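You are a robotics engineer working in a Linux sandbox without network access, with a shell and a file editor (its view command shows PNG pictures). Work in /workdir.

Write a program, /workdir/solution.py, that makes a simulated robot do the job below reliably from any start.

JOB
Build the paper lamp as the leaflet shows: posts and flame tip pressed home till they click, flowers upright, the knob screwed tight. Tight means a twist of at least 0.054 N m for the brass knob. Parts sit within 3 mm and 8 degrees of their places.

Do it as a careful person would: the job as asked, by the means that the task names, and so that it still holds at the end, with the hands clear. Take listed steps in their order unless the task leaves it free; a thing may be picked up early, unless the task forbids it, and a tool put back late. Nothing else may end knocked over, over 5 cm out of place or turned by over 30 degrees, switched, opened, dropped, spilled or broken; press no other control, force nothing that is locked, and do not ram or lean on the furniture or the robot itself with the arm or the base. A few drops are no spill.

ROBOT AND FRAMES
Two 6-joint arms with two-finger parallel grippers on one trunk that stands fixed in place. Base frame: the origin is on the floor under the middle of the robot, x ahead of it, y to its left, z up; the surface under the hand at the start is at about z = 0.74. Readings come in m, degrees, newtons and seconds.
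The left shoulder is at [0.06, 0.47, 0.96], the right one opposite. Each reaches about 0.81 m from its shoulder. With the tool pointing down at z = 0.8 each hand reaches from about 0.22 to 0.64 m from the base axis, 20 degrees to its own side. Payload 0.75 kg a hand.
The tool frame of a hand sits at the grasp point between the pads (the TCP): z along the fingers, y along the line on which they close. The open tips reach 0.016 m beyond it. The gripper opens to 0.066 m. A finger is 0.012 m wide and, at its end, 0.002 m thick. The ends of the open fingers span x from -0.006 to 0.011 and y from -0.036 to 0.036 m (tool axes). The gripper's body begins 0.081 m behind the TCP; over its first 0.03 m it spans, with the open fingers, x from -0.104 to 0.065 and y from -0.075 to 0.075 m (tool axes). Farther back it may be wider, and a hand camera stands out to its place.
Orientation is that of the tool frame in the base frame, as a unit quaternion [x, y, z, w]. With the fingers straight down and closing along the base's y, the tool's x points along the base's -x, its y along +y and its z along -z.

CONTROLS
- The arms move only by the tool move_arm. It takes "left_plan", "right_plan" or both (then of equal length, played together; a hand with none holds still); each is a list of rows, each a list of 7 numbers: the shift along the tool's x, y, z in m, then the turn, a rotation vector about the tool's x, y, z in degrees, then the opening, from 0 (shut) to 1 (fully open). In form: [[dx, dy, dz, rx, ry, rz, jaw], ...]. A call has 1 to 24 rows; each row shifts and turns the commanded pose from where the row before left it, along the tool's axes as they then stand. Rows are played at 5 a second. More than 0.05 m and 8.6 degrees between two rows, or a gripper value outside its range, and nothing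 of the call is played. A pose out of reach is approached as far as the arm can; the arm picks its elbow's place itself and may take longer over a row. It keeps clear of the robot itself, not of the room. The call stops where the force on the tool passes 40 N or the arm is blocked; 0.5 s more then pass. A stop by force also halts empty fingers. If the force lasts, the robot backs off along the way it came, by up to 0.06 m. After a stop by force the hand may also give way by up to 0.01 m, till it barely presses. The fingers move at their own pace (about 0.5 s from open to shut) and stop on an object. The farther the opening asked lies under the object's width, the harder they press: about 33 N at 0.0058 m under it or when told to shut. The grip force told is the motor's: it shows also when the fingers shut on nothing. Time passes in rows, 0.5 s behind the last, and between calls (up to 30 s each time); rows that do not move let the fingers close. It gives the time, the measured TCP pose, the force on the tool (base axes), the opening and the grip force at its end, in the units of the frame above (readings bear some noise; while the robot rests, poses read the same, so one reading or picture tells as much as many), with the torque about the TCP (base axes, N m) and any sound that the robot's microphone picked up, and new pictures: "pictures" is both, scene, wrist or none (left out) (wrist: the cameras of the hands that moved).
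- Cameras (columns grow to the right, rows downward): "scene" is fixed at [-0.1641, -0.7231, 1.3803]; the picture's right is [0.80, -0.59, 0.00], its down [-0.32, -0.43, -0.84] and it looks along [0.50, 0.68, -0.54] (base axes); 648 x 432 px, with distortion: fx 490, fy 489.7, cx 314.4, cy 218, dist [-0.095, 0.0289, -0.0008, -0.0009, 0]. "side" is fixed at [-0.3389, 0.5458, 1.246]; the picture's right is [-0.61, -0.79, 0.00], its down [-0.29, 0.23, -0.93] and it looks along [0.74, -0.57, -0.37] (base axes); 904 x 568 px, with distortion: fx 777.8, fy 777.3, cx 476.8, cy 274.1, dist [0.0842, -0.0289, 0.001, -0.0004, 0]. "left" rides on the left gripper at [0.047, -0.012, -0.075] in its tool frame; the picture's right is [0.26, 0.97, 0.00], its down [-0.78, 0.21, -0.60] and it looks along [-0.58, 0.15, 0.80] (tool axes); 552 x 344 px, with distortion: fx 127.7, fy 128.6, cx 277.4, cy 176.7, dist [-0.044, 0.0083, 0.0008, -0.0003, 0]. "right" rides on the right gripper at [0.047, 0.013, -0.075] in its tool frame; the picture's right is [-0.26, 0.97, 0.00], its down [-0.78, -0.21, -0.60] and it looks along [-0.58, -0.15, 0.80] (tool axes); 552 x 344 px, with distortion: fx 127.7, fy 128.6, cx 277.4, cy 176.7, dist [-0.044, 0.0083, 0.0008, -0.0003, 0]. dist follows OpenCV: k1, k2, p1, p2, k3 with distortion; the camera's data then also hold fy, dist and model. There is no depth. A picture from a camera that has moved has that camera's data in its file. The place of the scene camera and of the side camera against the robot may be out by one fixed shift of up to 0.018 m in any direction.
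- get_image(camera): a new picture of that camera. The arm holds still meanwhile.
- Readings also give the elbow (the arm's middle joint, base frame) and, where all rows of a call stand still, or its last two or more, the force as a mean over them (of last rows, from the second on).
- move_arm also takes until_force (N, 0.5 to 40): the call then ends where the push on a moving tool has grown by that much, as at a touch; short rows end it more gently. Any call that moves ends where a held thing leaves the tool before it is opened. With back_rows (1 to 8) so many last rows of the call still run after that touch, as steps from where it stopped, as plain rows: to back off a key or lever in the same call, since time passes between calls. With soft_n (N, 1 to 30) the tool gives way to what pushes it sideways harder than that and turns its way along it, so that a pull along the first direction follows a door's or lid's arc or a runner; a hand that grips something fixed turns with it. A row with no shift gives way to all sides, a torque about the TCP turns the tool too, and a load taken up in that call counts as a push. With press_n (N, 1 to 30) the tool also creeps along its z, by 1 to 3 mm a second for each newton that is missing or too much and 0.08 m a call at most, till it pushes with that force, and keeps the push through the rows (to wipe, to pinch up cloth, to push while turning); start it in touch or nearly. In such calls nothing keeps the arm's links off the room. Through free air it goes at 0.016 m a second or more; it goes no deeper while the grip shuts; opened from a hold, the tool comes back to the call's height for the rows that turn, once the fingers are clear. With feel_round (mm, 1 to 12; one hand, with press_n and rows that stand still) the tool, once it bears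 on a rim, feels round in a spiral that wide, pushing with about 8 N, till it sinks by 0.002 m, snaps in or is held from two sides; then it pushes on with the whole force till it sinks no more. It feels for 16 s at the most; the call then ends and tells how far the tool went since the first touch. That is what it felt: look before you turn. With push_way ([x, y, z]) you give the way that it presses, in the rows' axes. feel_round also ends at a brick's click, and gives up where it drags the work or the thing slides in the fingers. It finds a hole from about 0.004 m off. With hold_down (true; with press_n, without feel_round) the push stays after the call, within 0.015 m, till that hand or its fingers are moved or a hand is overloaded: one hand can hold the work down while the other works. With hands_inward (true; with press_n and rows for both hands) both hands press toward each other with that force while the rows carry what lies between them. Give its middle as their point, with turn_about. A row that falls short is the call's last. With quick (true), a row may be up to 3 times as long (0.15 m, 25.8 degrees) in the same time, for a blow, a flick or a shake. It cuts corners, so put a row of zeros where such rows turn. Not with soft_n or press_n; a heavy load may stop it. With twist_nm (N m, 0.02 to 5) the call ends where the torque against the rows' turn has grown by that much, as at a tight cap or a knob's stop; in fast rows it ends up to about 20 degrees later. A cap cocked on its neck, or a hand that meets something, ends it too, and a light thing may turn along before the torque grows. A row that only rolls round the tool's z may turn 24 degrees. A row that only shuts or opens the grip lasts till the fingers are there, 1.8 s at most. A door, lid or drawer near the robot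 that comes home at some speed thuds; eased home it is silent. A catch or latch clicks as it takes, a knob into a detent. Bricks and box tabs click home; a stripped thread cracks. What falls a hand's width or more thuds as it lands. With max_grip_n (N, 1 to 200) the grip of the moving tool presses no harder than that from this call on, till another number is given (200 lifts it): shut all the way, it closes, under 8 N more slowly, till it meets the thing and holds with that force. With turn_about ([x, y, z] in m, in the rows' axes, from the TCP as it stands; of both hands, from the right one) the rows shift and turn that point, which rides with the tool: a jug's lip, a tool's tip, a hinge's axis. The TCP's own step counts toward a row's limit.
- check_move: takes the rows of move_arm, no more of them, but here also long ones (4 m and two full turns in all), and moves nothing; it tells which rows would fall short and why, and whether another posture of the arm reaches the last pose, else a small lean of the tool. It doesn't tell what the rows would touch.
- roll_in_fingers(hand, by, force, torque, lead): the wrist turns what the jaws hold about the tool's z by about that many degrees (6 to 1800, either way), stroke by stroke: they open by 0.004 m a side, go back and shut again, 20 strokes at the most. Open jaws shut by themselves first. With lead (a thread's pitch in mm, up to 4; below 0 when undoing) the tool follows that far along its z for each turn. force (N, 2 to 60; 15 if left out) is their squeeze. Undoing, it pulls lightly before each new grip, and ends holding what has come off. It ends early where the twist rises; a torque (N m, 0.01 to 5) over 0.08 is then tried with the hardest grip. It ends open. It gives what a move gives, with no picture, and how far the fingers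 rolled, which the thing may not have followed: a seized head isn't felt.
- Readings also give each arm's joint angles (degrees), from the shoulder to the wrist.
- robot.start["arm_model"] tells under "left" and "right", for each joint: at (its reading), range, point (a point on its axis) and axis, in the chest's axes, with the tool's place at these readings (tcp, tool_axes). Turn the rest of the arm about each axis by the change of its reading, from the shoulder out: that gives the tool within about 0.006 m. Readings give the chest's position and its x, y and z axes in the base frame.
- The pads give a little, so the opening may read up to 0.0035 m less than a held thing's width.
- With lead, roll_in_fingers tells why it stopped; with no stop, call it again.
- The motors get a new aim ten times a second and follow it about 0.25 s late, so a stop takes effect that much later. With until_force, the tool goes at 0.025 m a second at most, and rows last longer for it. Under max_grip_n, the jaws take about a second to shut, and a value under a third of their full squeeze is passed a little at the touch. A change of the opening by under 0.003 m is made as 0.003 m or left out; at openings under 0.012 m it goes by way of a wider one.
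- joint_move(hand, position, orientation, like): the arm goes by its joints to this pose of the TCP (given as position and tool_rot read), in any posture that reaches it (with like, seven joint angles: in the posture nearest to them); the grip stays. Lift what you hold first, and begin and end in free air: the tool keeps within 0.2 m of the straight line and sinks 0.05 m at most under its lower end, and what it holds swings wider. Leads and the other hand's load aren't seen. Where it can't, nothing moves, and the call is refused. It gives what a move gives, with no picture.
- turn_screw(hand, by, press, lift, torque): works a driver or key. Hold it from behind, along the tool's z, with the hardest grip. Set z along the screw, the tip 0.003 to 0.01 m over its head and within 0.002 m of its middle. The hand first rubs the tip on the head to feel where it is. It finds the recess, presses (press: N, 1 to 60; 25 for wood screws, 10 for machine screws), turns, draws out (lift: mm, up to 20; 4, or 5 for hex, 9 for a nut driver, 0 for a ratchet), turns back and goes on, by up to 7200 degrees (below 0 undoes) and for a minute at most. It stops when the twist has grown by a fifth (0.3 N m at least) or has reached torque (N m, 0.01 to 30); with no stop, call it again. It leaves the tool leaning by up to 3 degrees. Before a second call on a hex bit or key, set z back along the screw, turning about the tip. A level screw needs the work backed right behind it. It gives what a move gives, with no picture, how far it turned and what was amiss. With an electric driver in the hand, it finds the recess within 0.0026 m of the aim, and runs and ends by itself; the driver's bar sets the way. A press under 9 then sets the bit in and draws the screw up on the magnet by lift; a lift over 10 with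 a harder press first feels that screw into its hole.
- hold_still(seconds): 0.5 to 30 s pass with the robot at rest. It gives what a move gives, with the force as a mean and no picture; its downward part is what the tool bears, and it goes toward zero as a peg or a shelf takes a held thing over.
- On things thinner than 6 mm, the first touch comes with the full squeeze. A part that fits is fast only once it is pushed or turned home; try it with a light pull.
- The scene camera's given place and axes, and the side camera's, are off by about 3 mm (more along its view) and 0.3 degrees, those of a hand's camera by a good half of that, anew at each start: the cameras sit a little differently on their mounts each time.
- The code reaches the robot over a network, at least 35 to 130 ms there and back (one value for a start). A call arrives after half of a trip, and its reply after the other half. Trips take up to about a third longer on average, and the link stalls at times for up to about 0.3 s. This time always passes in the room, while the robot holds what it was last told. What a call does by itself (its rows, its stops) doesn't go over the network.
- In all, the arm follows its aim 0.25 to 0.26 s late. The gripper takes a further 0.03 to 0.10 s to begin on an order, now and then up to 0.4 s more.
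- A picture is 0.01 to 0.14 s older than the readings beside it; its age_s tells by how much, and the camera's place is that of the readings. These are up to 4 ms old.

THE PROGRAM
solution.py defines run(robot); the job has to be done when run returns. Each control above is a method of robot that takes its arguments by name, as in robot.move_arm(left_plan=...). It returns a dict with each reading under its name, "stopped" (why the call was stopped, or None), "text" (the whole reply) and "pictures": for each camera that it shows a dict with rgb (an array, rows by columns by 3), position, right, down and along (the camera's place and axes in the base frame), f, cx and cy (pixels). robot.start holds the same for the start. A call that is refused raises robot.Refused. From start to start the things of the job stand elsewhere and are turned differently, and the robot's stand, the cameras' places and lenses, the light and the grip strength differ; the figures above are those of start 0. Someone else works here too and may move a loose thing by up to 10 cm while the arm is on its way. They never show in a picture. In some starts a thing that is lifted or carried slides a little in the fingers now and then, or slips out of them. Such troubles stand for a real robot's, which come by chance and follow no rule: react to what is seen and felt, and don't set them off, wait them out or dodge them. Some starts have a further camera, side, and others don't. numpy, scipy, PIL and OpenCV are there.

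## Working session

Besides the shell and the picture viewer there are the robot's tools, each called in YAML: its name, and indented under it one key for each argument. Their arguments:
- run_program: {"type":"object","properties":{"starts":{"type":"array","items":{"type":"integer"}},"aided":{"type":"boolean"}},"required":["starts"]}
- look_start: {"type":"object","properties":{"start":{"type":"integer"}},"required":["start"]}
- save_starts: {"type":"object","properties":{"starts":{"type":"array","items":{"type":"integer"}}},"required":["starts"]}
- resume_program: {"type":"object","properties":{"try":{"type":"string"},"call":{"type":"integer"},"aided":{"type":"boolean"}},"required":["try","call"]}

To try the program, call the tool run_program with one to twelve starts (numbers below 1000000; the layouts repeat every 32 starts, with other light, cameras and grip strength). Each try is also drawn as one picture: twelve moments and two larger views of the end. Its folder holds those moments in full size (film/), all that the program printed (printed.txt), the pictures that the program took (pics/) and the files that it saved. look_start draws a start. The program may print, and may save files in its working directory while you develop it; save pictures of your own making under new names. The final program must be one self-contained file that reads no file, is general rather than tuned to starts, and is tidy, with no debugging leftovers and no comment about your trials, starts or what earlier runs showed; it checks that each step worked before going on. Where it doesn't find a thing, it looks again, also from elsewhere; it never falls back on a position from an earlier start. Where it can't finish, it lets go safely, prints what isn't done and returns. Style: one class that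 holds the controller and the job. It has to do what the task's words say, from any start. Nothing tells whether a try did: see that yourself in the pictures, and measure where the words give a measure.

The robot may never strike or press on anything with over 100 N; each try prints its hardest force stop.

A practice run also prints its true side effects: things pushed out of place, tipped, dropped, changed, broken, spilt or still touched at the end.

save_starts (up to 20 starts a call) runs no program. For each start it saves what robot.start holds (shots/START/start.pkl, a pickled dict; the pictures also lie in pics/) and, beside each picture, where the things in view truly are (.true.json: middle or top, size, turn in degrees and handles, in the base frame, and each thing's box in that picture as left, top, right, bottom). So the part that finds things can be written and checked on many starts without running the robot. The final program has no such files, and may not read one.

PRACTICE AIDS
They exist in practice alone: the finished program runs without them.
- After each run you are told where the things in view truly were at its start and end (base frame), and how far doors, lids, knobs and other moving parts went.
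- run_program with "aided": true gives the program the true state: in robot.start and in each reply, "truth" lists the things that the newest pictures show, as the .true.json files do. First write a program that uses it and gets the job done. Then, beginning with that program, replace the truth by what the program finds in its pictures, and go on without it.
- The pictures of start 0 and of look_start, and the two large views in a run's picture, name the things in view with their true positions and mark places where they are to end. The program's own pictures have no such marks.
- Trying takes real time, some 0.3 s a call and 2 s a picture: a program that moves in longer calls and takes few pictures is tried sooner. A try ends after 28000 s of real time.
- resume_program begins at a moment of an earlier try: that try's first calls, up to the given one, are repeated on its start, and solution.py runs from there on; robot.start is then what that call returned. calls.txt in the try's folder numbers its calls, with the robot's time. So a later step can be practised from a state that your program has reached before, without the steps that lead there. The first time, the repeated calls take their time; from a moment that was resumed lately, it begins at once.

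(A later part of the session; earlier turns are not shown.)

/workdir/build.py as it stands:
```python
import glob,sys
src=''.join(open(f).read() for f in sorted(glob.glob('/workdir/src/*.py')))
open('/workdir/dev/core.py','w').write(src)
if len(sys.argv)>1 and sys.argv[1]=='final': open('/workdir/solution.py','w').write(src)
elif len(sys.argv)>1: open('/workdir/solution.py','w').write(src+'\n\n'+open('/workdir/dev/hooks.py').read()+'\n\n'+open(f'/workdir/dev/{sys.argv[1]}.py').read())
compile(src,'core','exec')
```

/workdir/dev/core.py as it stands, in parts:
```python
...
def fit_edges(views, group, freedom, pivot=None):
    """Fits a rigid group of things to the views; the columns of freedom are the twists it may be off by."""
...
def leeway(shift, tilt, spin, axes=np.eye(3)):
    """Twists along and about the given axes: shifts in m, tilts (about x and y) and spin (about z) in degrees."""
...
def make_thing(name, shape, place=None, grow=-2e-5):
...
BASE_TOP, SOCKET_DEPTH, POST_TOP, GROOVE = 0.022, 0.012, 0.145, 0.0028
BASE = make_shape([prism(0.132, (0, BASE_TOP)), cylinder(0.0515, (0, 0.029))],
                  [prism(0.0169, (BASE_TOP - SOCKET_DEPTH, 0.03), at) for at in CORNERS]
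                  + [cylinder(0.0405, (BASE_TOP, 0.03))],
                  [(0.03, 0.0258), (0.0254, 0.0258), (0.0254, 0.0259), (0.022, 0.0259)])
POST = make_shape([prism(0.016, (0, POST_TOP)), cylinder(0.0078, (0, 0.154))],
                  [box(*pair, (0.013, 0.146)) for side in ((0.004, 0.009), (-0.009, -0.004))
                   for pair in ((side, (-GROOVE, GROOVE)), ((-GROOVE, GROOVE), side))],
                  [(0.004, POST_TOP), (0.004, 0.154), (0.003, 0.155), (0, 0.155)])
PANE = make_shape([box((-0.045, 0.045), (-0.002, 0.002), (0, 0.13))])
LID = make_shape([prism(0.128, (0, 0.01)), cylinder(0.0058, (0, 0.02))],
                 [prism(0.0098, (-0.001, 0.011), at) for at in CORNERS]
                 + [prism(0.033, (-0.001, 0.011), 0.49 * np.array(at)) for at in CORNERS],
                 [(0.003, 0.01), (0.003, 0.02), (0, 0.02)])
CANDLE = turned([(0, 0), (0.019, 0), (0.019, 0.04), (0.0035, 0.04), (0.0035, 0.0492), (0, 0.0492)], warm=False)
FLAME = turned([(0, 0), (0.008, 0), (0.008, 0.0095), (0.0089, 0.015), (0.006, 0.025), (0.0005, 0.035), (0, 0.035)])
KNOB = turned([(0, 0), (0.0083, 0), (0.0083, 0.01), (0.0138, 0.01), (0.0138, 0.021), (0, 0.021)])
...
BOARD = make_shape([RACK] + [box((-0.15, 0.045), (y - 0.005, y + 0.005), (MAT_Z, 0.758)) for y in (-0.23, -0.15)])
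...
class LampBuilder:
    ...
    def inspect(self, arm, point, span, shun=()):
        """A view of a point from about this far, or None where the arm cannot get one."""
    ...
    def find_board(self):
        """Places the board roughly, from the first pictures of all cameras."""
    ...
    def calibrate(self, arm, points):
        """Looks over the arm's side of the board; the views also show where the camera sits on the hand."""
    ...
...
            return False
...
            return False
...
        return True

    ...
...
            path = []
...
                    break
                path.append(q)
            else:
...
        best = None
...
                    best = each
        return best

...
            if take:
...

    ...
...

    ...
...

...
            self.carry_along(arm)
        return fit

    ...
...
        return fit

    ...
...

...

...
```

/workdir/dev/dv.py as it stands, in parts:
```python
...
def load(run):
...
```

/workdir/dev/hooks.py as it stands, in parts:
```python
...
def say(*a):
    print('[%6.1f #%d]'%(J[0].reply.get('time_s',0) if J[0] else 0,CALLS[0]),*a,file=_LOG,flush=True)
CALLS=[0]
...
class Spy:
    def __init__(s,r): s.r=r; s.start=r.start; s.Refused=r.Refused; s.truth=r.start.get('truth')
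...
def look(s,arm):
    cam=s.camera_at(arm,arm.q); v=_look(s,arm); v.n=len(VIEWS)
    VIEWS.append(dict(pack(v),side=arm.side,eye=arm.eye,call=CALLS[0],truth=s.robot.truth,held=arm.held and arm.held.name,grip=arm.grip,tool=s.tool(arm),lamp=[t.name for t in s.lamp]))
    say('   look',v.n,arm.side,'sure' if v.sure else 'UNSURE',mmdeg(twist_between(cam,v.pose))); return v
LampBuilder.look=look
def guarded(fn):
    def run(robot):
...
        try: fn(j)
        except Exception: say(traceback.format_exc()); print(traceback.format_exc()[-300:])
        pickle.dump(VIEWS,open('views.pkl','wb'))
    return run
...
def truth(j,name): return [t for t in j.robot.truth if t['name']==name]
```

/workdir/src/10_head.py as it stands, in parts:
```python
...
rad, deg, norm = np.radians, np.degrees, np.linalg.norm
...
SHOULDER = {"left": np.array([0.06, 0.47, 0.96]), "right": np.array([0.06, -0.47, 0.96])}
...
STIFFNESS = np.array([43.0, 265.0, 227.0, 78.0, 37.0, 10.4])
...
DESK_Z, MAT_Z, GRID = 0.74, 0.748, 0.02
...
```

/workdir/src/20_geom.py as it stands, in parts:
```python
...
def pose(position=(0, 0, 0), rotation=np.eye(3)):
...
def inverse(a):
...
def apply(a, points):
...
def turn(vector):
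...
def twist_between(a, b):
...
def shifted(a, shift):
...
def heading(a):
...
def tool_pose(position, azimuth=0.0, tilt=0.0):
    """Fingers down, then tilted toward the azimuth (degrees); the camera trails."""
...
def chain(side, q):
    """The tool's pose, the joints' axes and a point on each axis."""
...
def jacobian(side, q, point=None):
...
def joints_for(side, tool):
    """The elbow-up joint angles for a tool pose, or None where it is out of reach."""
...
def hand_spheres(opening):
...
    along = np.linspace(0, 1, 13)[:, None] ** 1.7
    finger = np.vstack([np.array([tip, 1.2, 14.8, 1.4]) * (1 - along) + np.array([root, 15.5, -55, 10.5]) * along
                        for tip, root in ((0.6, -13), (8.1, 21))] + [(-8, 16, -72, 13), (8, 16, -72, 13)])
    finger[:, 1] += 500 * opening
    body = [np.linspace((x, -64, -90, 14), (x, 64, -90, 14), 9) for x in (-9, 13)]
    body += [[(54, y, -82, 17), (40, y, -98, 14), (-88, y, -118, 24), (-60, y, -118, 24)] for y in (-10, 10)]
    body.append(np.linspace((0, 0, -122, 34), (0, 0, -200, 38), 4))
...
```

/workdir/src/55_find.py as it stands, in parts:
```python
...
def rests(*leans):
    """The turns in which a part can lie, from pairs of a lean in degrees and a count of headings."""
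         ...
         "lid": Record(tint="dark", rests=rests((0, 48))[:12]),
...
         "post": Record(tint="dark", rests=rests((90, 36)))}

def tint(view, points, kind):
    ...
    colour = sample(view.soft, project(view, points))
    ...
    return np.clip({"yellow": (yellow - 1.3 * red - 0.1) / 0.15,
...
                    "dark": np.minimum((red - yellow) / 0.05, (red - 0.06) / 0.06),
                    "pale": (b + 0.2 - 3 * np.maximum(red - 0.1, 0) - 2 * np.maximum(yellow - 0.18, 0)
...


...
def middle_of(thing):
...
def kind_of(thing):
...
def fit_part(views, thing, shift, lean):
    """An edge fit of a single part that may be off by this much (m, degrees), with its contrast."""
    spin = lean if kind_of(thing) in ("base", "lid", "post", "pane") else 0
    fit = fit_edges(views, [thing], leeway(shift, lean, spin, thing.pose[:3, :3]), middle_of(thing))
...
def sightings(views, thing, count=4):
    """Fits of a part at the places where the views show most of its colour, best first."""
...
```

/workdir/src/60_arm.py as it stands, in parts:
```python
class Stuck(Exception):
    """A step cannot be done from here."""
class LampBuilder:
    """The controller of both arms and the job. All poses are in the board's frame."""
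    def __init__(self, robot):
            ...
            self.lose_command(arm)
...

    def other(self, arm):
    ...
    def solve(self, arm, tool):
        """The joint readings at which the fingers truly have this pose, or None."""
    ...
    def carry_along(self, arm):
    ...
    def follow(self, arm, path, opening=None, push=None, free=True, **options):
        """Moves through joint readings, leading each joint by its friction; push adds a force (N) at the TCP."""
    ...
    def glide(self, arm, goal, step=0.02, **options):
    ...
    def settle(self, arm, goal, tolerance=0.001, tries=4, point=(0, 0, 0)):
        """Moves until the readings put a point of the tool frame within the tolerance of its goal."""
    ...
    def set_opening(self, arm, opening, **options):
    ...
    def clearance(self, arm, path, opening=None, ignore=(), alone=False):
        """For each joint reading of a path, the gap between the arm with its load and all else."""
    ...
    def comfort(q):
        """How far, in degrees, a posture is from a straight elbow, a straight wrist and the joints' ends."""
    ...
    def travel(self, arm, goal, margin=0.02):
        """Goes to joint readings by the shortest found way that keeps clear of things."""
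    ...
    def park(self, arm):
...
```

```bash
cd /workdir
python3 - <<'E'
s=open('src/55_find.py').read()
s=s.replace('''         "post": Record''','''         "base": Record(tint="dark", rests=rests((0, 48))[:12]),
         "pane": Record(tint="wood", rests=[turn(Z * rad(a)) @ turn(X * np.pi / 2) for a in range(0, 180, 10)]),
         "post": Record''')
s=s.replace('''                    "dark":''','''                    "wood": (yellow - 0.05) / 0.15,
                    "dark":''')
s=s.replace('in ("lid", "post", "pane")','in ("base", "lid", "post", "pane")')
open('src/55_find.py','w').write(s)
s=open('src/20_geom.py').read()
s=s.replace('''    """Rows of centre and radius that fill the hand, in its tool frame."""''','''    """Rows of centre and radius that fill the hand, in its tool frame, with a margin that grows toward the wrist."""''')
s=s.replace('''    return 1e-3 * np.vstack([finger, finger * [1, -1, 1, 1], *body])''','''    balls = 1e-3 * np.vstack([finger, finger * [1, -1, 1, 1], *body])
    balls[:, 3] += 0.04 * (0.015 - balls[:, 2])
    return balls''')
open('src/20_geom.py','w').write(s)
s=open('src/60_arm.py').read()
s=s.replace('''        self.board, self.things = make_thing("board", BOARD, np.eye(4)), []
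''','''        self.board, self.things, self.lamp, self.survey = make_thing("board", BOARD, np.eye(4)), [], [], []
''')
open('src/60_arm.py','w').write(s)
E
cat > src/57_holds.py <<'E'


# How each part is handled. A hold is a tool pose in the part's frame, listed with how much it is disliked.

def hold(point, tilt, depth):
    """The fingers lean by tilt degrees toward the part's x and reach past the point by depth."""
    return tool_pose(point, 0, tilt) @ pose([-0.004, 0, depth - 0.016])


def spins(count):
    return [pose((0, 0, 0), turn(Z * 2 * np.pi * k / count)) for k in range(count)]


HANDLING = {
    "candle": Record(width=0.038, play=0.009, spins=spins(18), lift=0.03, rim=0.007, aim=0.0012,
                     holds=[(abs(t - 35) / 30, hold((0, 0, 0.027), t, 0.009)) for t in (0, 15, 30, 45, 60)]),
    "flame": Record(width=0.017, play=0.006, spins=spins(18), lift=0.03, rim=0.0095, aim=0.0008,
                    holds=[(abs(t - 52) / 20, hold((0, 0, 0.012), t, 0.0045)) for t in (30, 45, 55, 65, 75, 88)]),
    "post": Record(width=0.016, play=0.006, spins=spins(4), lift=0.03, rim=SOCKET_DEPTH, aim=0.0006,
                   holds=[(abs(t - 55) / 20, hold((0, 0, 0.07), t, 0.005)) for t in (45, 55, 65, 75, 90)]),
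    "pane": Record(width=0.004, play=0.007, spins=spins(2), lift=0.04, rim=0.132, aim=0.0008,
                   holds=[(abs(t - 22) / 15, hold((-t / 2000, 0, 0.124), t, 0.005)) for t in (10, 22, 33, 45, 60)]),
    "lid": Record(width=0.016, play=0.005, spins=spins(4), lift=0.03, rim=0.01, aim=0.0012,
                  holds=[(abs(t - 15) / 20, hold((-0.024, 0, 0.0065), t, 0.003)) for t in (0, 15, 30, 45)]),
    "knob": Record(width=0.028, play=0.007, spins=spins(18), lift=0.03, rim=0.01, aim=0.001,
                   holds=[(t / 30, hold((0, 0, 0.016), t, 0.007)) for t in (0, 20, 35, 50, 65)])}
E
cat > src/80_handle.py <<'E'

    # Finding parts.

    def nearest_arm(self, point):
        return min(self.arms, key=lambda arm: self.span(arm, point))

    @staticmethod
    def span(arm, point):
        return norm((point - SHOULDER[arm.side] - arm.errors[12:])[:2])

    def close_views(self, point, count=2, span=0.13):
        arm, views = self.nearest_arm(point), []
        self.make_room(arm)
        for _ in range(count):
            view = self.inspect(arm, point, span, views)
            views += [view] if view else []
        return views

    def make_room(self, arm):
        if self.other(arm).held is None:
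            self.park(self.other(arm))

    def confirm(self, thing):
        """Looks closely where a part is thought to lie; True, and its pose made exact, where it is there."""
        size = norm(thing.shape.high - thing.shape.low)
        views = self.close_views(middle_of(thing), 2, 0.11 + 0.4 * size)
        if not views:
            return False
        fit = fit_part(views, thing, 0.003, 8 if size < 0.1 else 2)
        if fit.quality * fit.contrast < 0.3 or fit.quality < 0.6:
            near = [each for each in sightings(views, thing, 2)
                    if norm(apply(each.pose, thing.shape.middle) - middle_of(thing)) < 0.05]
            fit = max([fit, *near], key=lambda each: each.quality * each.contrast)
        note("confirm", thing.name, fit.quality, fit.contrast, 1e3 * (fit.pose[:3, 3] - thing.pose[:3, 3]))
        if fit.quality < 0.52 or fit.contrast < 0.2:
            return False
        thing.pose = fit.pose
        return True

    # Planning how to take and place.

    def stance(self, arm, thing, place, grasp, rise, ignore=()):
        """The easiest way for an arm to have this hold on a part at a place, with room to come, go and rise."""
        way, found = HANDLING[kind_of(thing)], []
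        for spin in way.spins:
            tool = place @ spin @ grasp
            path = []
            for each in (shifted(tool, Z * rise), tool, tool @ pose(-Z * 0.04)):
                q = self.solve(arm, each)
                if q is None or self.comfort(q) < 2:
                    break
                path.append(q)
            else:
                ease = min(self.comfort(q) for q in path)
                found.append(Record(cost=max(0, 22 - ease) ** 2 / 200 + 0.1 * (abs(path[1][5]) + abs(path[1][3])),
                                    arm=arm, spin=spin, grasp=grasp, path=path))
        best = None
        for each in sorted(found, key=lambda each: each.cost):
            if best is None or each.cost < best.cost:
                gap = self.clearance(arm, each.path, way.width + 2 * way.play, (thing, *ignore), alone=True).min()
                each.cost += max(0, 0.006 - gap) * 150
                if gap > 0 and (best is None or each.cost < best.cost):
                    best = each
        return best

    def plan(self, thing, source, goal, rise, arms=None):
        """The best stances in which one arm takes a part at the source and has it at the goal, or None."""
        way, found = HANDLING[kind_of(thing)], []
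        for arm, (dislike, grasp) in itertools.product(arms or self.arms, way.holds):
            place = self.stance(arm, thing, goal, grasp, rise)
            take = place and self.stance(arm, thing, source, grasp, way.lift)
            if take:
                found.append(Record(cost=dislike + place.cost + take.cost, arm=arm, take=take, place=place))
        return min(found, key=lambda each: each.cost, default=None)

    # Taking and letting go.

    def take(self, thing, stance):
        """Grips a part, after a last look at it from just above."""
        arm, way = stance.arm, HANDLING[kind_of(thing)]
        self.set_opening(arm, way.width + 2 * way.play)
        self.travel(arm, stance.path[2])
        view = self.look(arm)
        small = norm(thing.shape.high - thing.shape.low) < 0.1
        freedom = leeway((0.003, 0.003, 0.0005), 1.5 if small else 0.4, 7 if small else 2)
        fit = fit_edges([view], [thing], freedom, middle_of(thing))
        note("take", thing.name, fit.quality, fit.count, 1e3 * (apply(fit.pose, thing.shape.middle) - middle_of(thing)))
        if fit.quality < 0.45:
            raise Stuck("the %s is not where it was" % thing.name)
        thing.pose = fit.pose
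        tool = thing.pose @ stance.spin @ stance.grasp
        self.glide(arm, tool @ pose(-Z * 0.015))
        self.glide(arm, tool, 0.008)
        self.settle(arm, tool, 0.0015, 3, (0, 0, 0.012))
        self.set_opening(arm, 0.0)
        note("gripped", arm.width, arm.squeeze, 1e3 * twist_between(tool, self.tool(arm))[:3])
        if not way.width - 0.0045 < arm.width < way.width + 0.003 or arm.width < 0.0004:
            self.let_go(arm, way.width + 2 * way.play)
            raise Stuck("the fingers did not get hold of the %s" % thing.name)
        thing.pose = thing.pose @ stance.spin
        grip = inverse(self.tool(arm)) @ thing.pose
        grip[1, 3] -= apply(grip, apply(stance.grasp, (0.004, 0, 0.012)))[1]
        arm.held, arm.grip = thing, grip
        self.expect_load(arm)

    @staticmethod
    def expect_load(arm):
        slope = jacobian(arm.side, arm.q, SHOULDER[arm.side]) @ (jacobian(arm.side, arm.q)[2] / STIFFNESS)
        arm.doubt = arm.doubt + np.outer(slope, slope) * 0.5 ** 2

    def rise(self, arm, height):
        self.glide(arm, shifted(self.tool(arm), Z * height), 0.012)

    def relax(self, arm):
        self.follow(arm, [arm.q], free=False)

    def let_go(self, arm, opening):
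        """Opens the fingers and draws them back."""
        self.relax(arm)
        arm.held = None
        self.set_opening(arm, opening)
        self.expect_load(arm)
        self.glide(arm, self.tool(arm) @ pose(-Z * 0.04), 0.012)

    def see_grip(self, arm, view, shift=0.002, lean=3.0):
        """Measures how the held part sits in the fingers."""
        thing, tool = arm.held, self.tool(arm)
        freedom = leeway((shift, 0.0005, shift), (0.3 * lean, lean), 0.3 * lean, tool[:3, :3])
        fit = fit_edges([view], [thing], freedom, apply(tool, (0.004, 0, 0.011)))
        note("grip", fit.quality, fit.count, 1e3 * (fit.pose[:3, 3] - thing.pose[:3, 3]), fit.amount, fit.sigma)
        if fit.quality > 0.4:
            arm.grip = inverse(tool) @ fit.pose
            self.carry_along(arm)
        return fit

    # Putting parts into the lamp.

    def see_lamp(self, views, shift=0.0015):
        """Measures where the lamp stands."""
        base = self.lamp[0]
        self.move_lamp(pose([*base.pose[:2, 3], base.ground], turn(Z * heading(base.pose))))
        fit = fit_edges(views, self.lamp, leeway((shift, shift, 0.0004), 0.15, 500 * shift))
        note("lamp", fit.quality, fit.count, 1e3 * fit.pose[:3, 3], deg(heading(fit.pose)), fit.sigma)
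        if fit.quality > 0.35:
            self.move_lamp(fit.pose)
        return fit

    def move_lamp(self, place):
        for thing in self.lamp:
            thing.pose = place @ thing.seat

    def offset(self, arm, seat):
        """How far the held part's origin is from its seat."""
        return arm.held.pose[:3, 3] - (self.lamp[0].pose @ seat)[:3, 3]

    def over(self, arm, seat, height, aside=(0, 0)):
        """The tool pose that has the held part this far over its seat."""
        return shifted(self.lamp[0].pose @ seat, [*aside, height]) @ inverse(arm.grip)

    def sight(self, arm, **options):
        view = self.look(arm)
        self.see_lamp([view])
        self.see_grip(arm, view, **options)
E
python3 - <<'E'
s=open('/workdir/dev/hooks.py').read()
s=s.replace("CALLS=[0]\n","CALLS=[0]\ndef note(*a): say('  ',*[round(float(x),4 if abs(x)<0.1 else 2) if isinstance(x,(float,np.floating)) else x for x in a])\n")
s=s.replace("def truth(j,name)","""def save(j,tag):
    r=j.robot; j.robot=None; sv=j.survey; j.survey=[]; rp=j.reply; j.reply={k:v for k,v in rp.items() if k!='pictures'}
    masks=[a.masks for a in j.arms]
    for a in j.arms: a.masks={}
    pickle.dump((vars(j),CALLS[0]),open(f'state_{tag}.pkl','wb')); j.robot=r; j.survey=sv; j.reply=rp
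    for a,m in zip(j.arms,masks): a.masks=m
    say('SAVED',tag,CALLS[0])
def truth(j,name)""")
s=s.replace("""def guarded(fn):
    def run(robot):
        j=J[0]=LampBuilder(Spy(robot))
""","""def guarded(fn):
    def run(robot):
        if globals().get('RESUME'):
            j=J[0]=object.__new__(LampBuilder); d,CALLS[0]=pickle.load(open('/workdir/runs/'+RESUME,'rb')); vars(j).update(d); j.robot=Spy(robot)
            for t in j.things: t.shape=globals()[kind_of(t).upper()]
        else: j=J[0]=LampBuilder(Spy(robot))
""")
s=s.replace("held=arm.held and arm.held.name,grip=arm.grip))","held=arm.held and arm.held.name,grip=arm.grip,tool=s.tool(arm),lamp=[t.name for t in s.lamp]))")
open('/workdir/dev/hooks.py','w').write(s)
E
cat > src/85_job.py <<'E'

    # The job.

    def add(self, name, shape, place=None):
        self.things.append(make_thing(name, shape, place))
        return self.things[-1]

    def named(self, kind):
        return [thing for thing in self.things if kind_of(thing) == kind]

    def take_stock(self):
        """Calibrates both arms while they look over the board, and finds the parts."""
        self.find_board()
        base = self.add("base", BASE, pose(Z * MAT_Z))
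        base.seat, base.ground, self.lamp = np.eye(4), MAT_Z, [base]
        for k in range(4):
            self.add("pane %d" % k, PANE, pose([0.015, 0.135 + 0.048 * k, 0.75]))
            self.add("post %d" % k, POST, pose([-0.125 + 0.048 * k, -0.1122, 0.766], turn(X * np.pi / 2)))
        for arm in (self.right, self.left):
            self.park(self.other(arm))
            self.survey += self.calibrate(arm, SURVEY[arm.side])
        self.see_lamp(self.survey, 0.003)
        for name, shape in (("lid", LID), ("candle", CANDLE), ("flame", FLAME), ("knob", KNOB)):
            thing = self.add(name, shape)
            for fit in sightings(self.survey, thing)[:1]:
                note("found", name, fit.quality, fit.contrast, 1e3 * apply(fit.pose, shape.middle))
                thing.pose = fit.pose
                for view in self.survey:
                    view.blockers.append(make_thing(name, shape, fit.pose, 0.002))
E
cat >> src/10_head.py <<'E'
SURVEY = {"right": [(-0.07, -0.1), (-0.06, -0.3), (-0.03, -0.4), (-0.02, -0.15), (-0.1, 0.0)],
          "left": [(-0.1, 0.15), (-0.1, 0.33), (0.0, 0.36), (-0.1, 0.2), (-0.1, 0.03)]}
E
cat > dev/e5.py <<'E'
def trial(j,name,seat,press):
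    th=j.named(name)[0]; way=HANDLING[name]
    if name!='post': assert j.confirm(th)
    t0=time.process_time(); p=j.plan(th,th.pose,j.lamp[0].pose@seat,way.rim+0.02); arm=p.arm
    say('plan',name,arm.side,p.cost,deg(p.take.path[1]),deg(p.place.path[1]),time.process_time()-t0)
    j.make_room(arm); j.take(th,p.take); j.rise(arm,way.lift); j.see_grip(arm,j.look(arm))
    seat=seat@p.place.spin
    j.travel(arm,j.solve(arm,j.over(arm,seat,way.rim+0.02))); j.sight(arm); say('offset',j.offset(arm,seat)*1e3)
    for k in range(8):
        j.glide(arm,j.over(arm,seat,way.rim+0.003)); j.sight(arm,shift=0.001,lean=1); say('hover',j.offset(arm,seat)*1e3)
        j.glide(arm,j.over(arm,seat,way.rim-0.006),0.003,free=False); a=j.offset(arm,seat)*1e3; j.sight(arm,shift=0.001,lean=1); say('PECK',a,j.offset(arm,seat)*1e3,j.reply[arm.side+'_contact_force'])
        if j.offset(arm,seat)[2]<way.rim-0.003: break
    j.glide(arm,j.over(arm,seat,-0.003),0.003,free=False); say('down',j.offset(arm,seat)*1e3,j.reply[arm.side+'_contact_force'])
    for f in press:
        j.follow(arm,[arm.q],push=-Z*f); say('press',f,j.offset(arm,seat)*1e3,j.reply[arm.side+'_contact_force'],j.reply.get('sound'))
    j.relax(arm); j.sight(arm); say('end',j.offset(arm,seat)*1e3)
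    j.let_go(arm,way.width+2*way.play); th.seat=seat; j.lamp.append(th); j.move_lamp(j.lamp[0].pose); j.look(arm)
@guarded
def run(j):
    j.take_stock(); save(j,'stock')
    trial(j,'candle',pose(Z*BASE_TOP),[]); save(j,'candle')
    trial(j,'flame',pose(Z*(BASE_TOP+0.04)),[4,8,12,16,20,25]); save(j,'flame')
    trial(j,'post',pose([-0.05,-0.05,0.01]),[4,8,12,16,20,25]); save(j,'post')
E
python3 build.py e5
```

```text
(no output)
```

run_program:
  starts: [14]
  aided: true

```text
start 14: the program ran to its end; ended at 109 s after 75 calls; force stops 0; side effects: none; picture: runs/012_start14/film.png
truly, at the start (base frame, m): battery candle middle [0.31, 0.079, 0.773], turned 41.0 degrees; paper pane middle [0.435, 0.135, 0.815], turned 0.0 degrees; paper pane middle [0.435, 0.183, 0.815], turned 0.0 degrees; paper pane middle [0.435, 0.231, 0.815], turned 0.0 degrees; paper pane middle [0.435, 0.279, 0.815], turned 0.0 degrees; lattice lid middle [0.429, -0.436, 0.758], turned 9.0 degrees; flame tip middle [0.339, 0.252, 0.757], turned -89.0 degrees; grooved post middle [0.295, -0.189, 0.766], turned -149.0 degrees; grooved post middle [0.343, -0.189, 0.766], turned -149.0 degrees; grooved post middle [0.391, -0.189, 0.766], turned -149.0 degrees; grooved post middle [0.439, -0.189, 0.766], turned -149.0 degrees; brass knob middle [0.317, 0.0, 0.759], turned 122.0 degrees; wind-up radio crank middle [0.44, 0.553, 0.839], turned to -0.0 degrees (shut 0.0, open 360.0); lamp base middle [0.42, 0.0, 0.762], turned -90.0 degrees; fifty yen coin middle [0.555, 0.348, 0.745], turned -31.0 degrees; fifty yen coin middle [0.561, 0.312, 0.745], turned 141.0 degrees
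truly, at the end (base frame, m): battery candle middle [0.432, 0.001, 0.795], turned 80.0 degrees; paper pane middle [0.449, 0.135, 0.815], turned -1.0 degrees; paper pane middle [0.45, 0.183, 0.815], turned -1.0 degrees; paper pane middle [0.451, 0.231, 0.815], turned -1.0 degrees; paper pane middle [0.454, 0.279, 0.815], turned -1.0 degrees; lattice lid middle [0.43, -0.435, 0.758], turned 8.0 degrees; flame tip middle [0.359, 0.292, 0.756], turned 47.0 degrees; grooved post middle [0.302, -0.186, 0.766], turned -154.0 degrees; grooved post middle [0.35, -0.187, 0.766], turned -154.0 degrees; grooved post middle [0.398, -0.188, 0.766], turned -154.0 degrees; grooved post middle [0.446, -0.189, 0.766], turned -154.0 degrees; brass knob middle [0.329, 0.003, 0.759], turned 121.0 degrees; five hundred yen coin middle [0.555, 0.281, 0.745], turned 0.0 degrees; calculator clear button middle [0.541, 0.19, 0.756], slid to -0.0 (shut 0.0, open 0.002); calculator zero button middle [0.541, 0.163, 0.756], slid to -0.0 (shut 0.0, open 0.002); ten yen coin middle [0.56, 0.387, 0.745], turned 110.0 degrees
truly, parts that move: wind-up radio crank turns from 0 (shut) to 360 (open) degrees: -0 at the start, -0 to -0 on the way, -0 at the end; spares drawer slides from 0 (shut) to 95 (open) mm: 0 at the start, 0 to 0 on the way, 0 at the end; cash box left dial turns from 0 (shut) to 324 (open) degrees: 0 at the start, 0 to 0 on the way, 0 at the end; calculator plus button slides from 0 (shut) to 2 (open) mm: -0 at the start, -0 to -0 on the way, -0 at the end; calculator equals button slides from 0 (shut) to 2 (open) mm: -0 at the start, -0 to -0 on the way, -0 at the end; washers drawer slides from 0 (shut) to 95 (open) mm: 0 at the start, 0 to 0 on the way, 0 at the end; cells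 drawer slides from 0 (shut) to 95 (open) mm: -0 at the start, -0 to -0 on the way, -0 at the end; calculator zero button slides from 0 (shut) to 2 (open) mm: -0 at the start, -0 to -0 on the way, -0 at the end
 j.make_room(arm); j.take(th,p.take); j.rise(arm,way.lift); j.see_grip(arm,j.look(arm))
                      ~~~~~~^^^^^^^^^^^
  File "solution.py", line 1207, in take
    raise Stuck("the fingers did not get hold of the %s" % thing.name)
<run_path>.Stuck: the fingers did not get hold of the flame
```

```bash
cd /workdir && grep -v 'look . ' runs/012_start14/log.txt | cut -c1-260 | head -70
```

```text
[  33.0 #22]    lamp 0.88 2317 [   0.35    0.21  748.08] 0.0196 [ 0.03  0.03  0.30  0.60  0.68  0.05]
[  33.0 #22]    found lid 0.94 0.78 [   9.50 -435.92  758.44]
[  33.0 #22]    found candle 0.89 0.51 [-109.68   79.26  773.83]
[  33.0 #22]    found flame 0.93 0.78 [-80.76 252.67 757.22]
[  33.0 #22]    found knob 0.62 0.73 [-102.86    0.11  758.45]
[  33.0 #22] SAVED stock 22
[  42.3 #24]    look 10 left sure [-0.41 -0.48 -0.47  0.19 -0.01 -0.06]
[  45.8 #26]    look 11 left sure [-0.49  0.55 -0.32  0.34 -0.15  0.16]
[  45.8 #26]    confirm candle 0.89 0.62 [ 0.21  0.41 -1.07]
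[  45.8 #26] plan candle right 0.4593669183855456 [ 69.88  47.63  75.45 -27.96  33.76  52.62] [ 46.75  44.09  77.26  28.46  36.95 -51.01] 0.1769284099999986
[  55.0 #30]    look 12 right sure [ 1.09  0.15 -0.63  0.01 -0.04 -0.07]
[  55.0 #30]    take candle 0.85 181 [ 0.40  0.48  0.46]
[  58.6 #33]    gripped 0.0365 25.0 [-0.27  1.57  0.09]
[  59.8 #35]    look 13 right sure [ 0.74 -0.15 -0.01  0.08 -0.05  0.11]
[  59.8 #35]    grip 0.84 121 [-0.84 -0.83  1.58] [-0.13 -0.33 -0.79 -0.22  0.49  0.09] [ 0.08  0.31  0.17  0.64  0.13  0.87]
[  62.5 #37]    look 14 right sure [ 0.29 -0.08 -0.19 -0.12 -0.11  0.04]
[  62.5 #37]    lamp 0.89 266 [   0.63    0.00  747.58] -0.0721 [ 0.07  0.06  0.32  0.78  0.85  0.14]
[  62.5 #37]    grip 0.83 119 [ 0.09  0.07 -0.14] [ 0.09 -0.17  0.01 -0.04 -0.19  0.00] [ 0.06  0.26  0.14  0.61  0.14  0.87]
[  62.5 #37] offset [ 1.62 -1.86 25.54]
[  63.5 #39]    look 15 right sure [-0.12  0.60 -0.32 -0.17 -0.12 -0.04]
[  63.5 #39]    lamp 0.9 247 [   0.39    0.16  747.91] -0.0642 [ 0.07  0.04  0.29  0.68  0.81  0.10]
[  63.5 #39]    grip 0.81 116 [ 0.03  0.08 -0.01] [-0.08 -0.04  0.06 -0.02  0.03  0.01] [ 0.13  0.25  0.30  0.87  0.40  0.95]
[  63.5 #39] hover [ 0.12  0.61  8.75]
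[  64.8 #41]    look 16 right sure [ 0.33  0.34 -0.10  0.07 -0.00  0.07]
[  64.8 #41]    lamp 0.86 229 [   0.40    0.18  747.76] 0.0246 [ 0.07  0.05  0.27  0.68  0.81  0.12]
[  64.8 #41]    grip 0.83 120 [-0.07 -0.24  0.06] [ 0.08  0.04 -0.09 -0.04  0.33  0.03] [ 0.12  0.24  0.29  0.86  0.39  0.95]
[  64.8 #41] PECK [ 3.15  3.75  9.01] [ 3.31  3.95  9.20] [0.6, 1.1, 10.0]
[  65.8 #43]    look 17 right sure [-0.00  0.26  0.27 -0.10 -0.12 -0.06]
[  65.8 #43]    lamp 0.86 241 [   0.31    0.21  747.92] -0.0275 [ 0.06  0.05  0.28  0.68  0.79  0.10]
[  65.8 #43]    grip 0.86 122 [ 0.02  0.09 -0.17] [-0.07 -0.01  0.26 -0.01  0.27  0.00] [ 0.13  0.24  0.29  0.84  0.39  0.94]
[  65.8 #43] hover [-0.74  0.84  9.32]
[  67.2 #45]    look 18 right sure [-0.27  0.20 -0.00 -0.04  0.01 -0.06]
[  67.2 #45]    lamp 0.86 233 [   0.39    0.27  747.91] -0.0854 [ 0.07  0.05  0.29  0.70  0.81  0.10]
[  67.2 #45]    grip 0.87 126 [ 0.12  0.36  0.04] [-0.30 -0.10  0.12  0.06 -0.14 -0.04] [ 0.13  0.24  0.29  0.86  0.36  0.95]
[  67.2 #45] PECK [ 0.27  0.07  7.99] [ 0.10  0.49  7.99] [-6.5, -9.0, 12.9]
[  68.2 #47]    look 19 right sure [ 0.06  0.50 -0.23 -0.04 -0.08  0.08]
[  68.2 #47]    lamp 0.88 240 [   0.39    0.38  748.00] -0.0711 [ 0.07  0.05  0.29  0.74  0.81  0.11]
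[  68.2 #47]    grip 0.88 127 [ 0.17  0.41 -0.08] [-0.25 -0.17  0.23  0.14 -0.26 -0.09] [ 0.13  0.24  0.29  0.85  0.36  0.95]
[  68.2 #47] hover [ 0.17  0.38  7.65]
[  69.6 #49]    look 20 right sure [ 0.18  0.21 -0.24  0.03  0.00 -0.07]
[  69.6 #49]    lamp 0.88 232 [   0.48    0.45  747.96] -0.0877 [ 0.06  0.05  0.28  0.72  0.79  0.10]
[  69.6 #49]    grip 0.72 82 [ 0.04 -0.29 -0.29] [ 0.18 -0.24  0.27 -0.26  0.66  0.15] [ 0.31  0.29  0.41  0.86  0.43  0.95]
[  69.6 #49] PECK [ 0.39  0.25  2.47] [ 0.60  0.10  2.01] [1.3, -0.1, 7.2]
[  70.8 #50] down [ 0.67  0.21  1.79] [-4.2, -5.2, 9.4]
[  71.5 #52]    look 21 right sure [ 0.13  0.49 -0.10 -0.01 -0.09  0.00]
[  71.5 #52]    lamp 0.86 226 [   0.48    0.57  747.97] -0.0739 [ 0.07  0.05  0.28  0.74  0.80  0.10]
[  71.5 #52]    grip 0.79 89 [-0.12 -0.58  0.14] [-0.02  0.02 -0.02 -0.02  0.51  0.01] [ 0.17  0.31  0.23  0.64  0.15  0.86]
[  71.5 #52] end [ 0.60 -0.03  1.85]
[  74.9 #56]    look 22 right sure [-0.18  0.36 -0.04 -0.02 -0.01 -0.02]
[  74.9 #56] SAVED candle 56
[  82.7 #59]    look 23 left sure [-0.01  0.18 -0.19 -0.11  0.11 -0.13]
[  85.1 #61]    look 24 left sure [-0.32  0.02 -0.11 -0.08  0.00 -0.23]
[  85.1 #61]    confirm flame 0.93 0.8 [ 4.07 -0.13 -0.51]
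[  85.1 #61] plan flame left 1.4184417026922265 [  17.63   26.69  132.26   79.63   36.23   33.27] [ 65.43  45.69  74.98 -53.98  51.84  95.42] 0.2119853299999992
[  96.2 #64]    !! move_arm None ["left hand out of reach, approached as far as the arm can: row 1 (row 1: the arm would meet the robot's body; short by 0.004 m and 1.0 degrees)"]
[  97.0 #65]    look 25 left sure [-0.69  0.60 -0.70 -0.01  0.13  0.04]
[  97.0 #65]    take flame 0.79 11 [ 0.41 -0.02  0.01]
[  97.0 #66]    !! move_arm None ["left hand out of reach, approached as far as the arm can: row 1 (row 1: the arm would meet the robot's body; short by 0.008 m and 6.0 degrees)"]
[  98.1 #67]    !! move_arm None ["left hand out of reach, approached as far as the arm can: row 1 (row 1: the arm would meet the robot's body; short by 0.006 m and 7.0 degrees)"]
[ 106.1 #72]    gripped 0.0 19.4 [-2.32 -6.76  3.03]
[ 109.2 #75] Traceback (most recent call last):
  File "solution.py", line 1337, in run
    try: fn(j)
         ~~^^^
  File "solution.py", line 1372, in run
    trial(j,'flame',pose(Z*(BASE_TOP+0.04)),[4,8,12,16,20,25]); save(j,'flame')
    ~~~~~^^^^^^^^^^^^^^^^^^^^^^^^^^^^^^^^^^^^^^^^^^^^^^^^^^^^^
  File "solution.py", line 1356, in trial
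    j.make_room(arm); j.take(th,p.take); j.rise(arm,way.lift); j.see_grip(arm,j.look(arm))
                      ~~~~~~^^^^^^^^^^^
```

View /workdir/runs/012_start14/film.png

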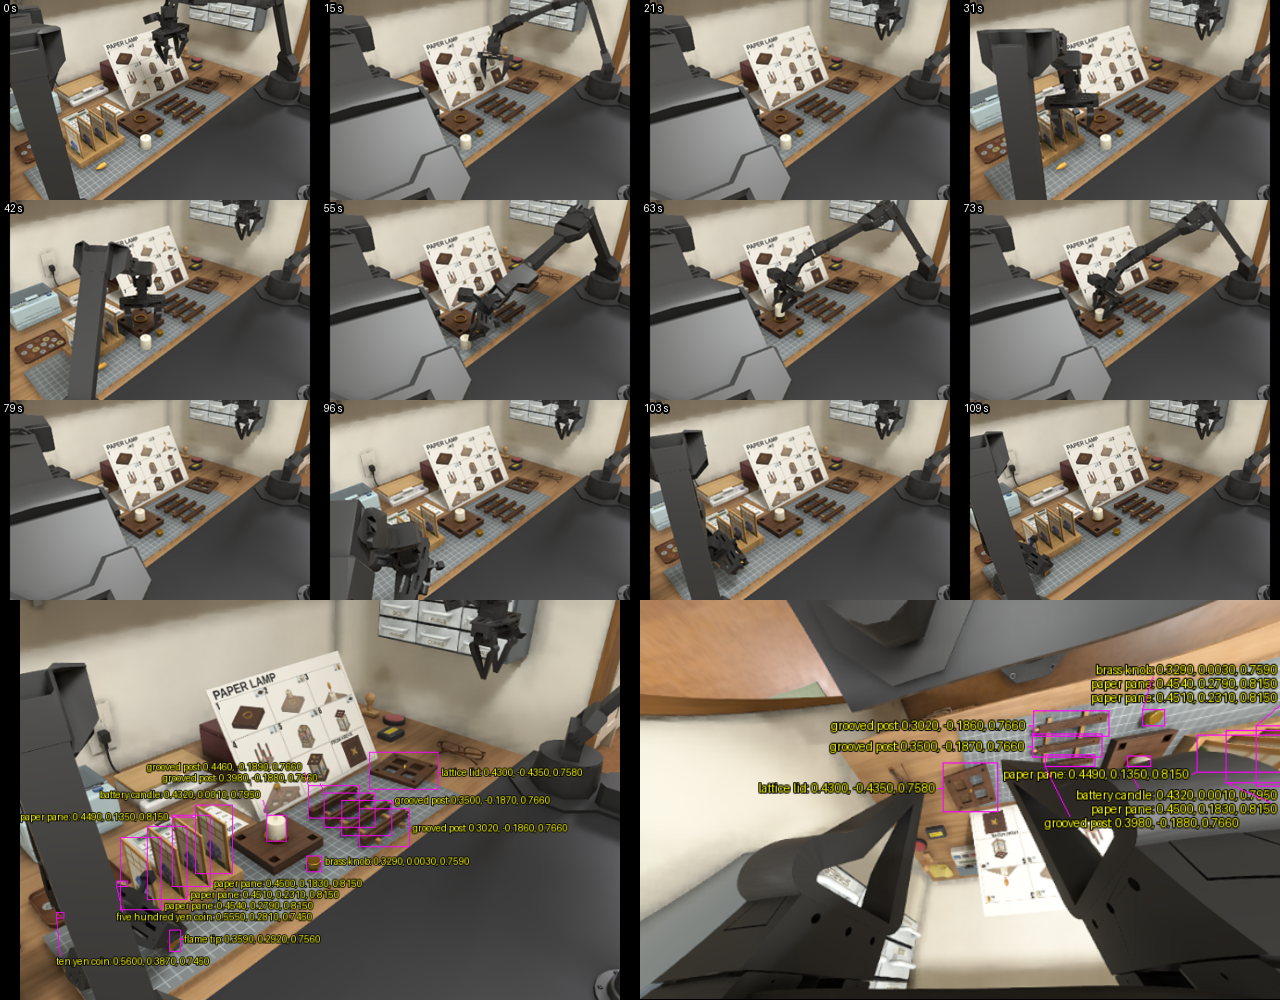

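```bash
cd /workdir
cat > dev/e6.py <<'E'
import re
@guarded
def run(j):
    arm=j.left
    def probe(ps):
        last=chain('left',arm.aim)[0]; rows=[]
        for p in ps:
            s=twist_between(np.eye(4),inverse(last)@p); last=p; rows.append([*map(float,s[:3]),*map(float,deg(s[3:])),0.0])
        return j.robot.r.check_move(left_plan=rows)
    j.park(j.right); j.set_opening(arm,0)
    r=probe([tool_pose([0.35,0.1,0.8]),tool_pose([0.05,0.1,0.8])]); say(r.keys(),r['text'])
    r=probe([tool_pose([0.35,0.1,0.8]),tool_pose([0.3,0.1,0.8])]); say(r.keys(),r['text'])
    def ok(p,pre):
        t=probe([pre,p])['text']; return 'short' not in t and 'body' not in t
    def bis(f,lo,hi):
        for _ in range(7):
            m=(lo+hi)/2
            if f(m): hi=m
            else: lo=m
        return hi
    for y in (0.2,0.0):
        say('top',y,bis(lambda z:ok(tool_pose([0.08,y,z],-90),tool_pose([0.08,y,1.0],-90)),0.7,0.95))
    for y in (-0.05,0.05,0.15,0.25,0.33,0.4):
        say('edge',y,[round(bis(lambda x:ok(tool_pose([x,y,z],-90),tool_pose([0.36,y,z],-90)),0.05,0.35),3) for z in (0.80,0.77,0.74)])
E
python3 build.py e6
```

```text
(no output)
```

run_program:
  starts: [14]

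```text
start 14: the program ran to its end; ended at 0 s after 0 calls; force stops 0; side effects: none; picture: runs/013_start14/film.png
truly, at the start (base frame, m): battery candle middle [0.31, 0.079, 0.773], turned 41.0 degrees; paper pane middle [0.435, 0.135, 0.815], turned 0.0 degrees; paper pane middle [0.435, 0.183, 0.815], turned 0.0 degrees; paper pane middle [0.435, 0.231, 0.815], turned 0.0 degrees; paper pane middle [0.435, 0.279, 0.815], turned 0.0 degrees; lattice lid middle [0.429, -0.436, 0.758], turned 9.0 degrees; flame tip middle [0.339, 0.252, 0.757], turned -89.0 degrees; grooved post middle [0.295, -0.189, 0.766], turned -149.0 degrees; grooved post middle [0.343, -0.189, 0.766], turned -149.0 degrees; grooved post middle [0.391, -0.189, 0.766], turned -149.0 degrees; grooved post middle [0.439, -0.189, 0.766], turned -149.0 degrees; brass knob middle [0.317, 0.0, 0.759], turned 122.0 degrees; wind-up radio crank middle [0.44, 0.553, 0.839], turned to -0.0 degrees (shut 0.0, open 360.0); lamp base middle [0.42, 0.0, 0.762], turned -90.0 degrees; fifty yen coin middle [0.555, 0.348, 0.745], turned -31.0 degrees; fifty yen coin middle [0.561, 0.312, 0.745], turned 141.0 degrees
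truly, at the end (base frame, m): battery candle middle [0.31, 0.079, 0.773], turned 41.0 degrees; paper pane middle [0.435, 0.135, 0.815], turned 0.0 degrees; paper pane middle [0.435, 0.183, 0.815], turned 0.0 degrees; paper pane middle [0.435, 0.231, 0.815], turned 0.0 degrees; paper pane middle [0.435, 0.279, 0.815], turned 0.0 degrees; lattice lid middle [0.429, -0.436, 0.758], turned 9.0 degrees; flame tip middle [0.339, 0.252, 0.757], turned -89.0 degrees; grooved post middle [0.295, -0.189, 0.766], turned -149.0 degrees; grooved post middle [0.343, -0.189, 0.766], turned -149.0 degrees; grooved post middle [0.391, -0.189, 0.766], turned -149.0 degrees; grooved post middle [0.439, -0.189, 0.766], turned -149.0 degrees; brass knob middle [0.317, 0.0, 0.759], turned 122.0 degrees; wind-up radio crank middle [0.44, 0.553, 0.839], turned to -0.0 degrees (shut 0.0, open 360.0); lamp base middle [0.42, 0.0, 0.762], turned -90.0 degrees; fifty yen coin middle [0.555, 0.348, 0.745], turned -31.0 degrees; fifty yen coin middle [0.561, 0.312, 0.745], turned 141.0 degrees
truly, parts that move: wind-up radio crank turns from 0 (shut) to 360 (open) degrees: -0 at the start, -0 to -0 on the way, -0 at the end
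t); j.set_opening(arm,0)
    ~~~~~~^^^^^^^^^
  File "solution.py", line 1005, in park
    self.travel(arm, q)
    ~~~~~~~~~~~^^^^^^^^
  File "solution.py", line 1000, in travel
    raise Stuck("there is no free way for the %s arm" % arm.side)
<run_path>.Stuck: there is no free way for the right arm
```

```bash
cd /workdir && cut -c1-700 runs/013_start14/log.txt
```

```text
[   0.0 #0] Traceback (most recent call last):
  File "solution.py", line 1337, in run
    try: fn(j)
         ~~^^^
  File "solution.py", line 1360, in run
    j.park(j.right); j.set_opening(arm,0)
    ~~~~~~^^^^^^^^^
  File "solution.py", line 1005, in park
    self.travel(arm, q)
    ~~~~~~~~~~~^^^^^^^^
  File "solution.py", line 1000, in travel
    raise Stuck("there is no free way for the %s arm" % arm.side)
<run_path>.Stuck: there is no free way for the right arm
```

```bash
cd /workdir && sed -i 's/    j.park(j.right); j.set_opening/    j.find_board(); j.park(j.right); j.set_opening/' dev/e6.py && python3 build.py e6
```

```text
(no output)
```

run_program:
  starts: [9]

```text
start 9: the program ran to its end; ended at 24 s after 144 calls; force stops 0; side effects: none; picture: runs/014_start9/film.png
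truly, at the start (base frame, m): battery candle middle [0.399, 0.042, 0.769], turned 95.0 degrees; paper pane middle [0.585, 0.185, 0.815], turned 0.0 degrees; paper pane middle [0.585, 0.233, 0.815], turned 0.0 degrees; paper pane middle [0.585, 0.281, 0.815], turned 0.0 degrees; paper pane middle [0.585, 0.329, 0.815], turned 0.0 degrees; lattice lid middle [0.48, -0.348, 0.758], turned -92.0 degrees; flame tip middle [0.586, 0.155, 0.757], turned -15.0 degrees; grooved post middle [0.445, -0.139, 0.766], turned -146.0 degrees; grooved post middle [0.493, -0.139, 0.766], turned -146.0 degrees; grooved post middle [0.541, -0.139, 0.766], turned -146.0 degrees; grooved post middle [0.589, -0.139, 0.766], turned -146.0 degrees; brass knob middle [0.403, 0.22, 0.751], turned -145.0 degrees; lamp base middle [0.57, 0.05, 0.762], turned -90.0 degrees; grey craft board middle [0.535, 0.05, 0.758], turned -90.0 degrees; right pencil drawer middle [0.592, -0.038, 0.652], slid to 0.0 (shut 0.0, open 0.3); calculator clear button middle [0.691, 0.24, 0.756], slid to -0.0 (shut 0.0, open 0.002)
truly, at the end (base frame, m): battery candle middle [0.399, 0.042, 0.769], turned 95.0 degrees; paper pane middle [0.585, 0.185, 0.815], turned 0.0 degrees; paper pane middle [0.585, 0.233, 0.815], turned 0.0 degrees; paper pane middle [0.585, 0.281, 0.815], turned 0.0 degrees; paper pane middle [0.585, 0.329, 0.815], turned 0.0 degrees; lattice lid middle [0.48, -0.348, 0.758], turned -92.0 degrees; flame tip middle [0.586, 0.155, 0.757], turned -15.0 degrees; grooved post middle [0.445, -0.139, 0.766], turned -146.0 degrees; grooved post middle [0.493, -0.139, 0.766], turned -146.0 degrees; grooved post middle [0.541, -0.139, 0.766], turned -146.0 degrees; grooved post middle [0.589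, -0.139, 0.766], turned -146.0 degrees; brass knob middle [0.403, 0.22, 0.751], turned -145.0 degrees; washers drawer middle [0.531, -0.654, 1.083], slid to 0.0 (shut 0.0, open 0.095); grey craft board middle [0.535, 0.05, 0.758], turned -90.0 degrees; spares drawer middle [0.531, -0.654, 1.024], slid to 0.0 (shut 0.0, open 0.095); cells drawer middle [0.531, -0.654, 1.142], slid to -0.0 (shut 0.0, open 0.095)
truly, parts that move: right pencil drawer slides from 0 (shut) to 300 (open) mm: 0 at the start, 0 to 0 on the way, 0 at the end; calculator clear button slides from 0 (shut) to 2 (open) mm: -0 at the start, -0 to -0 on the way, -0 at the end; washers drawer slides from 0 (shut) to 95 (open) mm: 0 at the start, 0 to 0 on the way, 0 at the end; spares drawer slides from 0 (shut) to 95 (open) mm: 0 at the start, 0 to 0 on the way, 0 at the end; cells drawer slides from 0 (shut) to 95 (open) mm: -0 at the start, -0 to -0 on the way, -0 at the end
```

```bash
cd /workdir && cut -c1-700 runs/014_start9/log.txt
```

```text
[   5.1 #2] dict_keys(['stopped', 'text', 'left hand would fall short', 'pictures']) left hand would fall short: row 2 (row 2: the arm would meet the robot's body; short by 0.148 m and 0.0 degrees; no clear posture reaches the last pose from here)
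[   5.1 #2] dict_keys(['stopped', 'text', 'every row is in reach', 'pictures']) every row is in reach
[   5.1 #2] top 0.2 0.850390625
[   5.1 #2] top 0.0 0.850390625
[   5.1 #2] edge -0.05 [0.195, 0.2, 0.35]
[   5.1 #2] edge 0.05 [0.195, 0.2, 0.249]
[   5.1 #2] edge 0.15 [0.195, 0.2, 0.249]
[   5.1 #2] edge 0.25 [0.195, 0.2, 0.249]
[   5.1 #2] edge 0.33 [0.195, 0.2, 0.249]
[   5.1 #2] edge 0.4 [0.23, 0.235, 0.249]
```

```bash
cd /workdir/dev && cat > t33.py <<'E'
from dv import *
d,_=pickle.load(open('../runs/012_start14/state_candle.pkl','rb')); a=d['left']; print(deg(a.errors[:6]))
q=rad([17.63,26.69,132.26,79.63,36.23,33.27])
T=chain('left',q)[0]; print(T)
for back in (0,0.04):
    T2=T@pose(-Z*back); S=hand_spheres(0.029); P=apply(T2,S[:,:3]); k=(P[:,0]-S[:,3]).argmin(); print(P[k],S[k]*1e3,deg(joints_for('left',T2)))
    print((norm(P[:,:2]-SHOULDER['left'][:2],axis=1)-S[:,3]).min(), chain('left',joints_for('left',T2))[2][2:4])
E
python3 t33.py; tail -n +62 ../runs/012_start14/calls.txt | head -8 | cut -c1-300
```

```text
[-0.06  0.13 -0.44 -0.28  0.42  1.65]
[[-0.03 -1.00  0.01  0.34]
 [-0.79  0.02 -0.61  0.26]
 [ 0.61 -0.02 -0.79  0.76]
 [ 0.00  0.00  0.00  1.00]]
[ 0.28  0.30  0.84] [ 13.00  64.00 -90.00  18.20] [  17.63   26.69  132.26   79.63   36.23   33.27]
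0.24605778815263052 [[ 0.24  0.41  1.20]
 [ 0.34  0.38  0.92]]
[ 0.28  0.33  0.87] [ 13.00  64.00 -90.00  18.20] [  13.02   19.69  134.23   69.76   39.34   40.39]
0.2329495902813697 [[ 0.21  0.43  1.22]
 [ 0.34  0.40  0.95]]
62 86.5 s move_arm
63 96.2 s move_arm
64 97.0 s move_arm
65 97.1 s get_image
66 98.1 s move_arm
67 98.9 s move_arm
68 100.0 s move_arm
69 102.8 s move_arm
```

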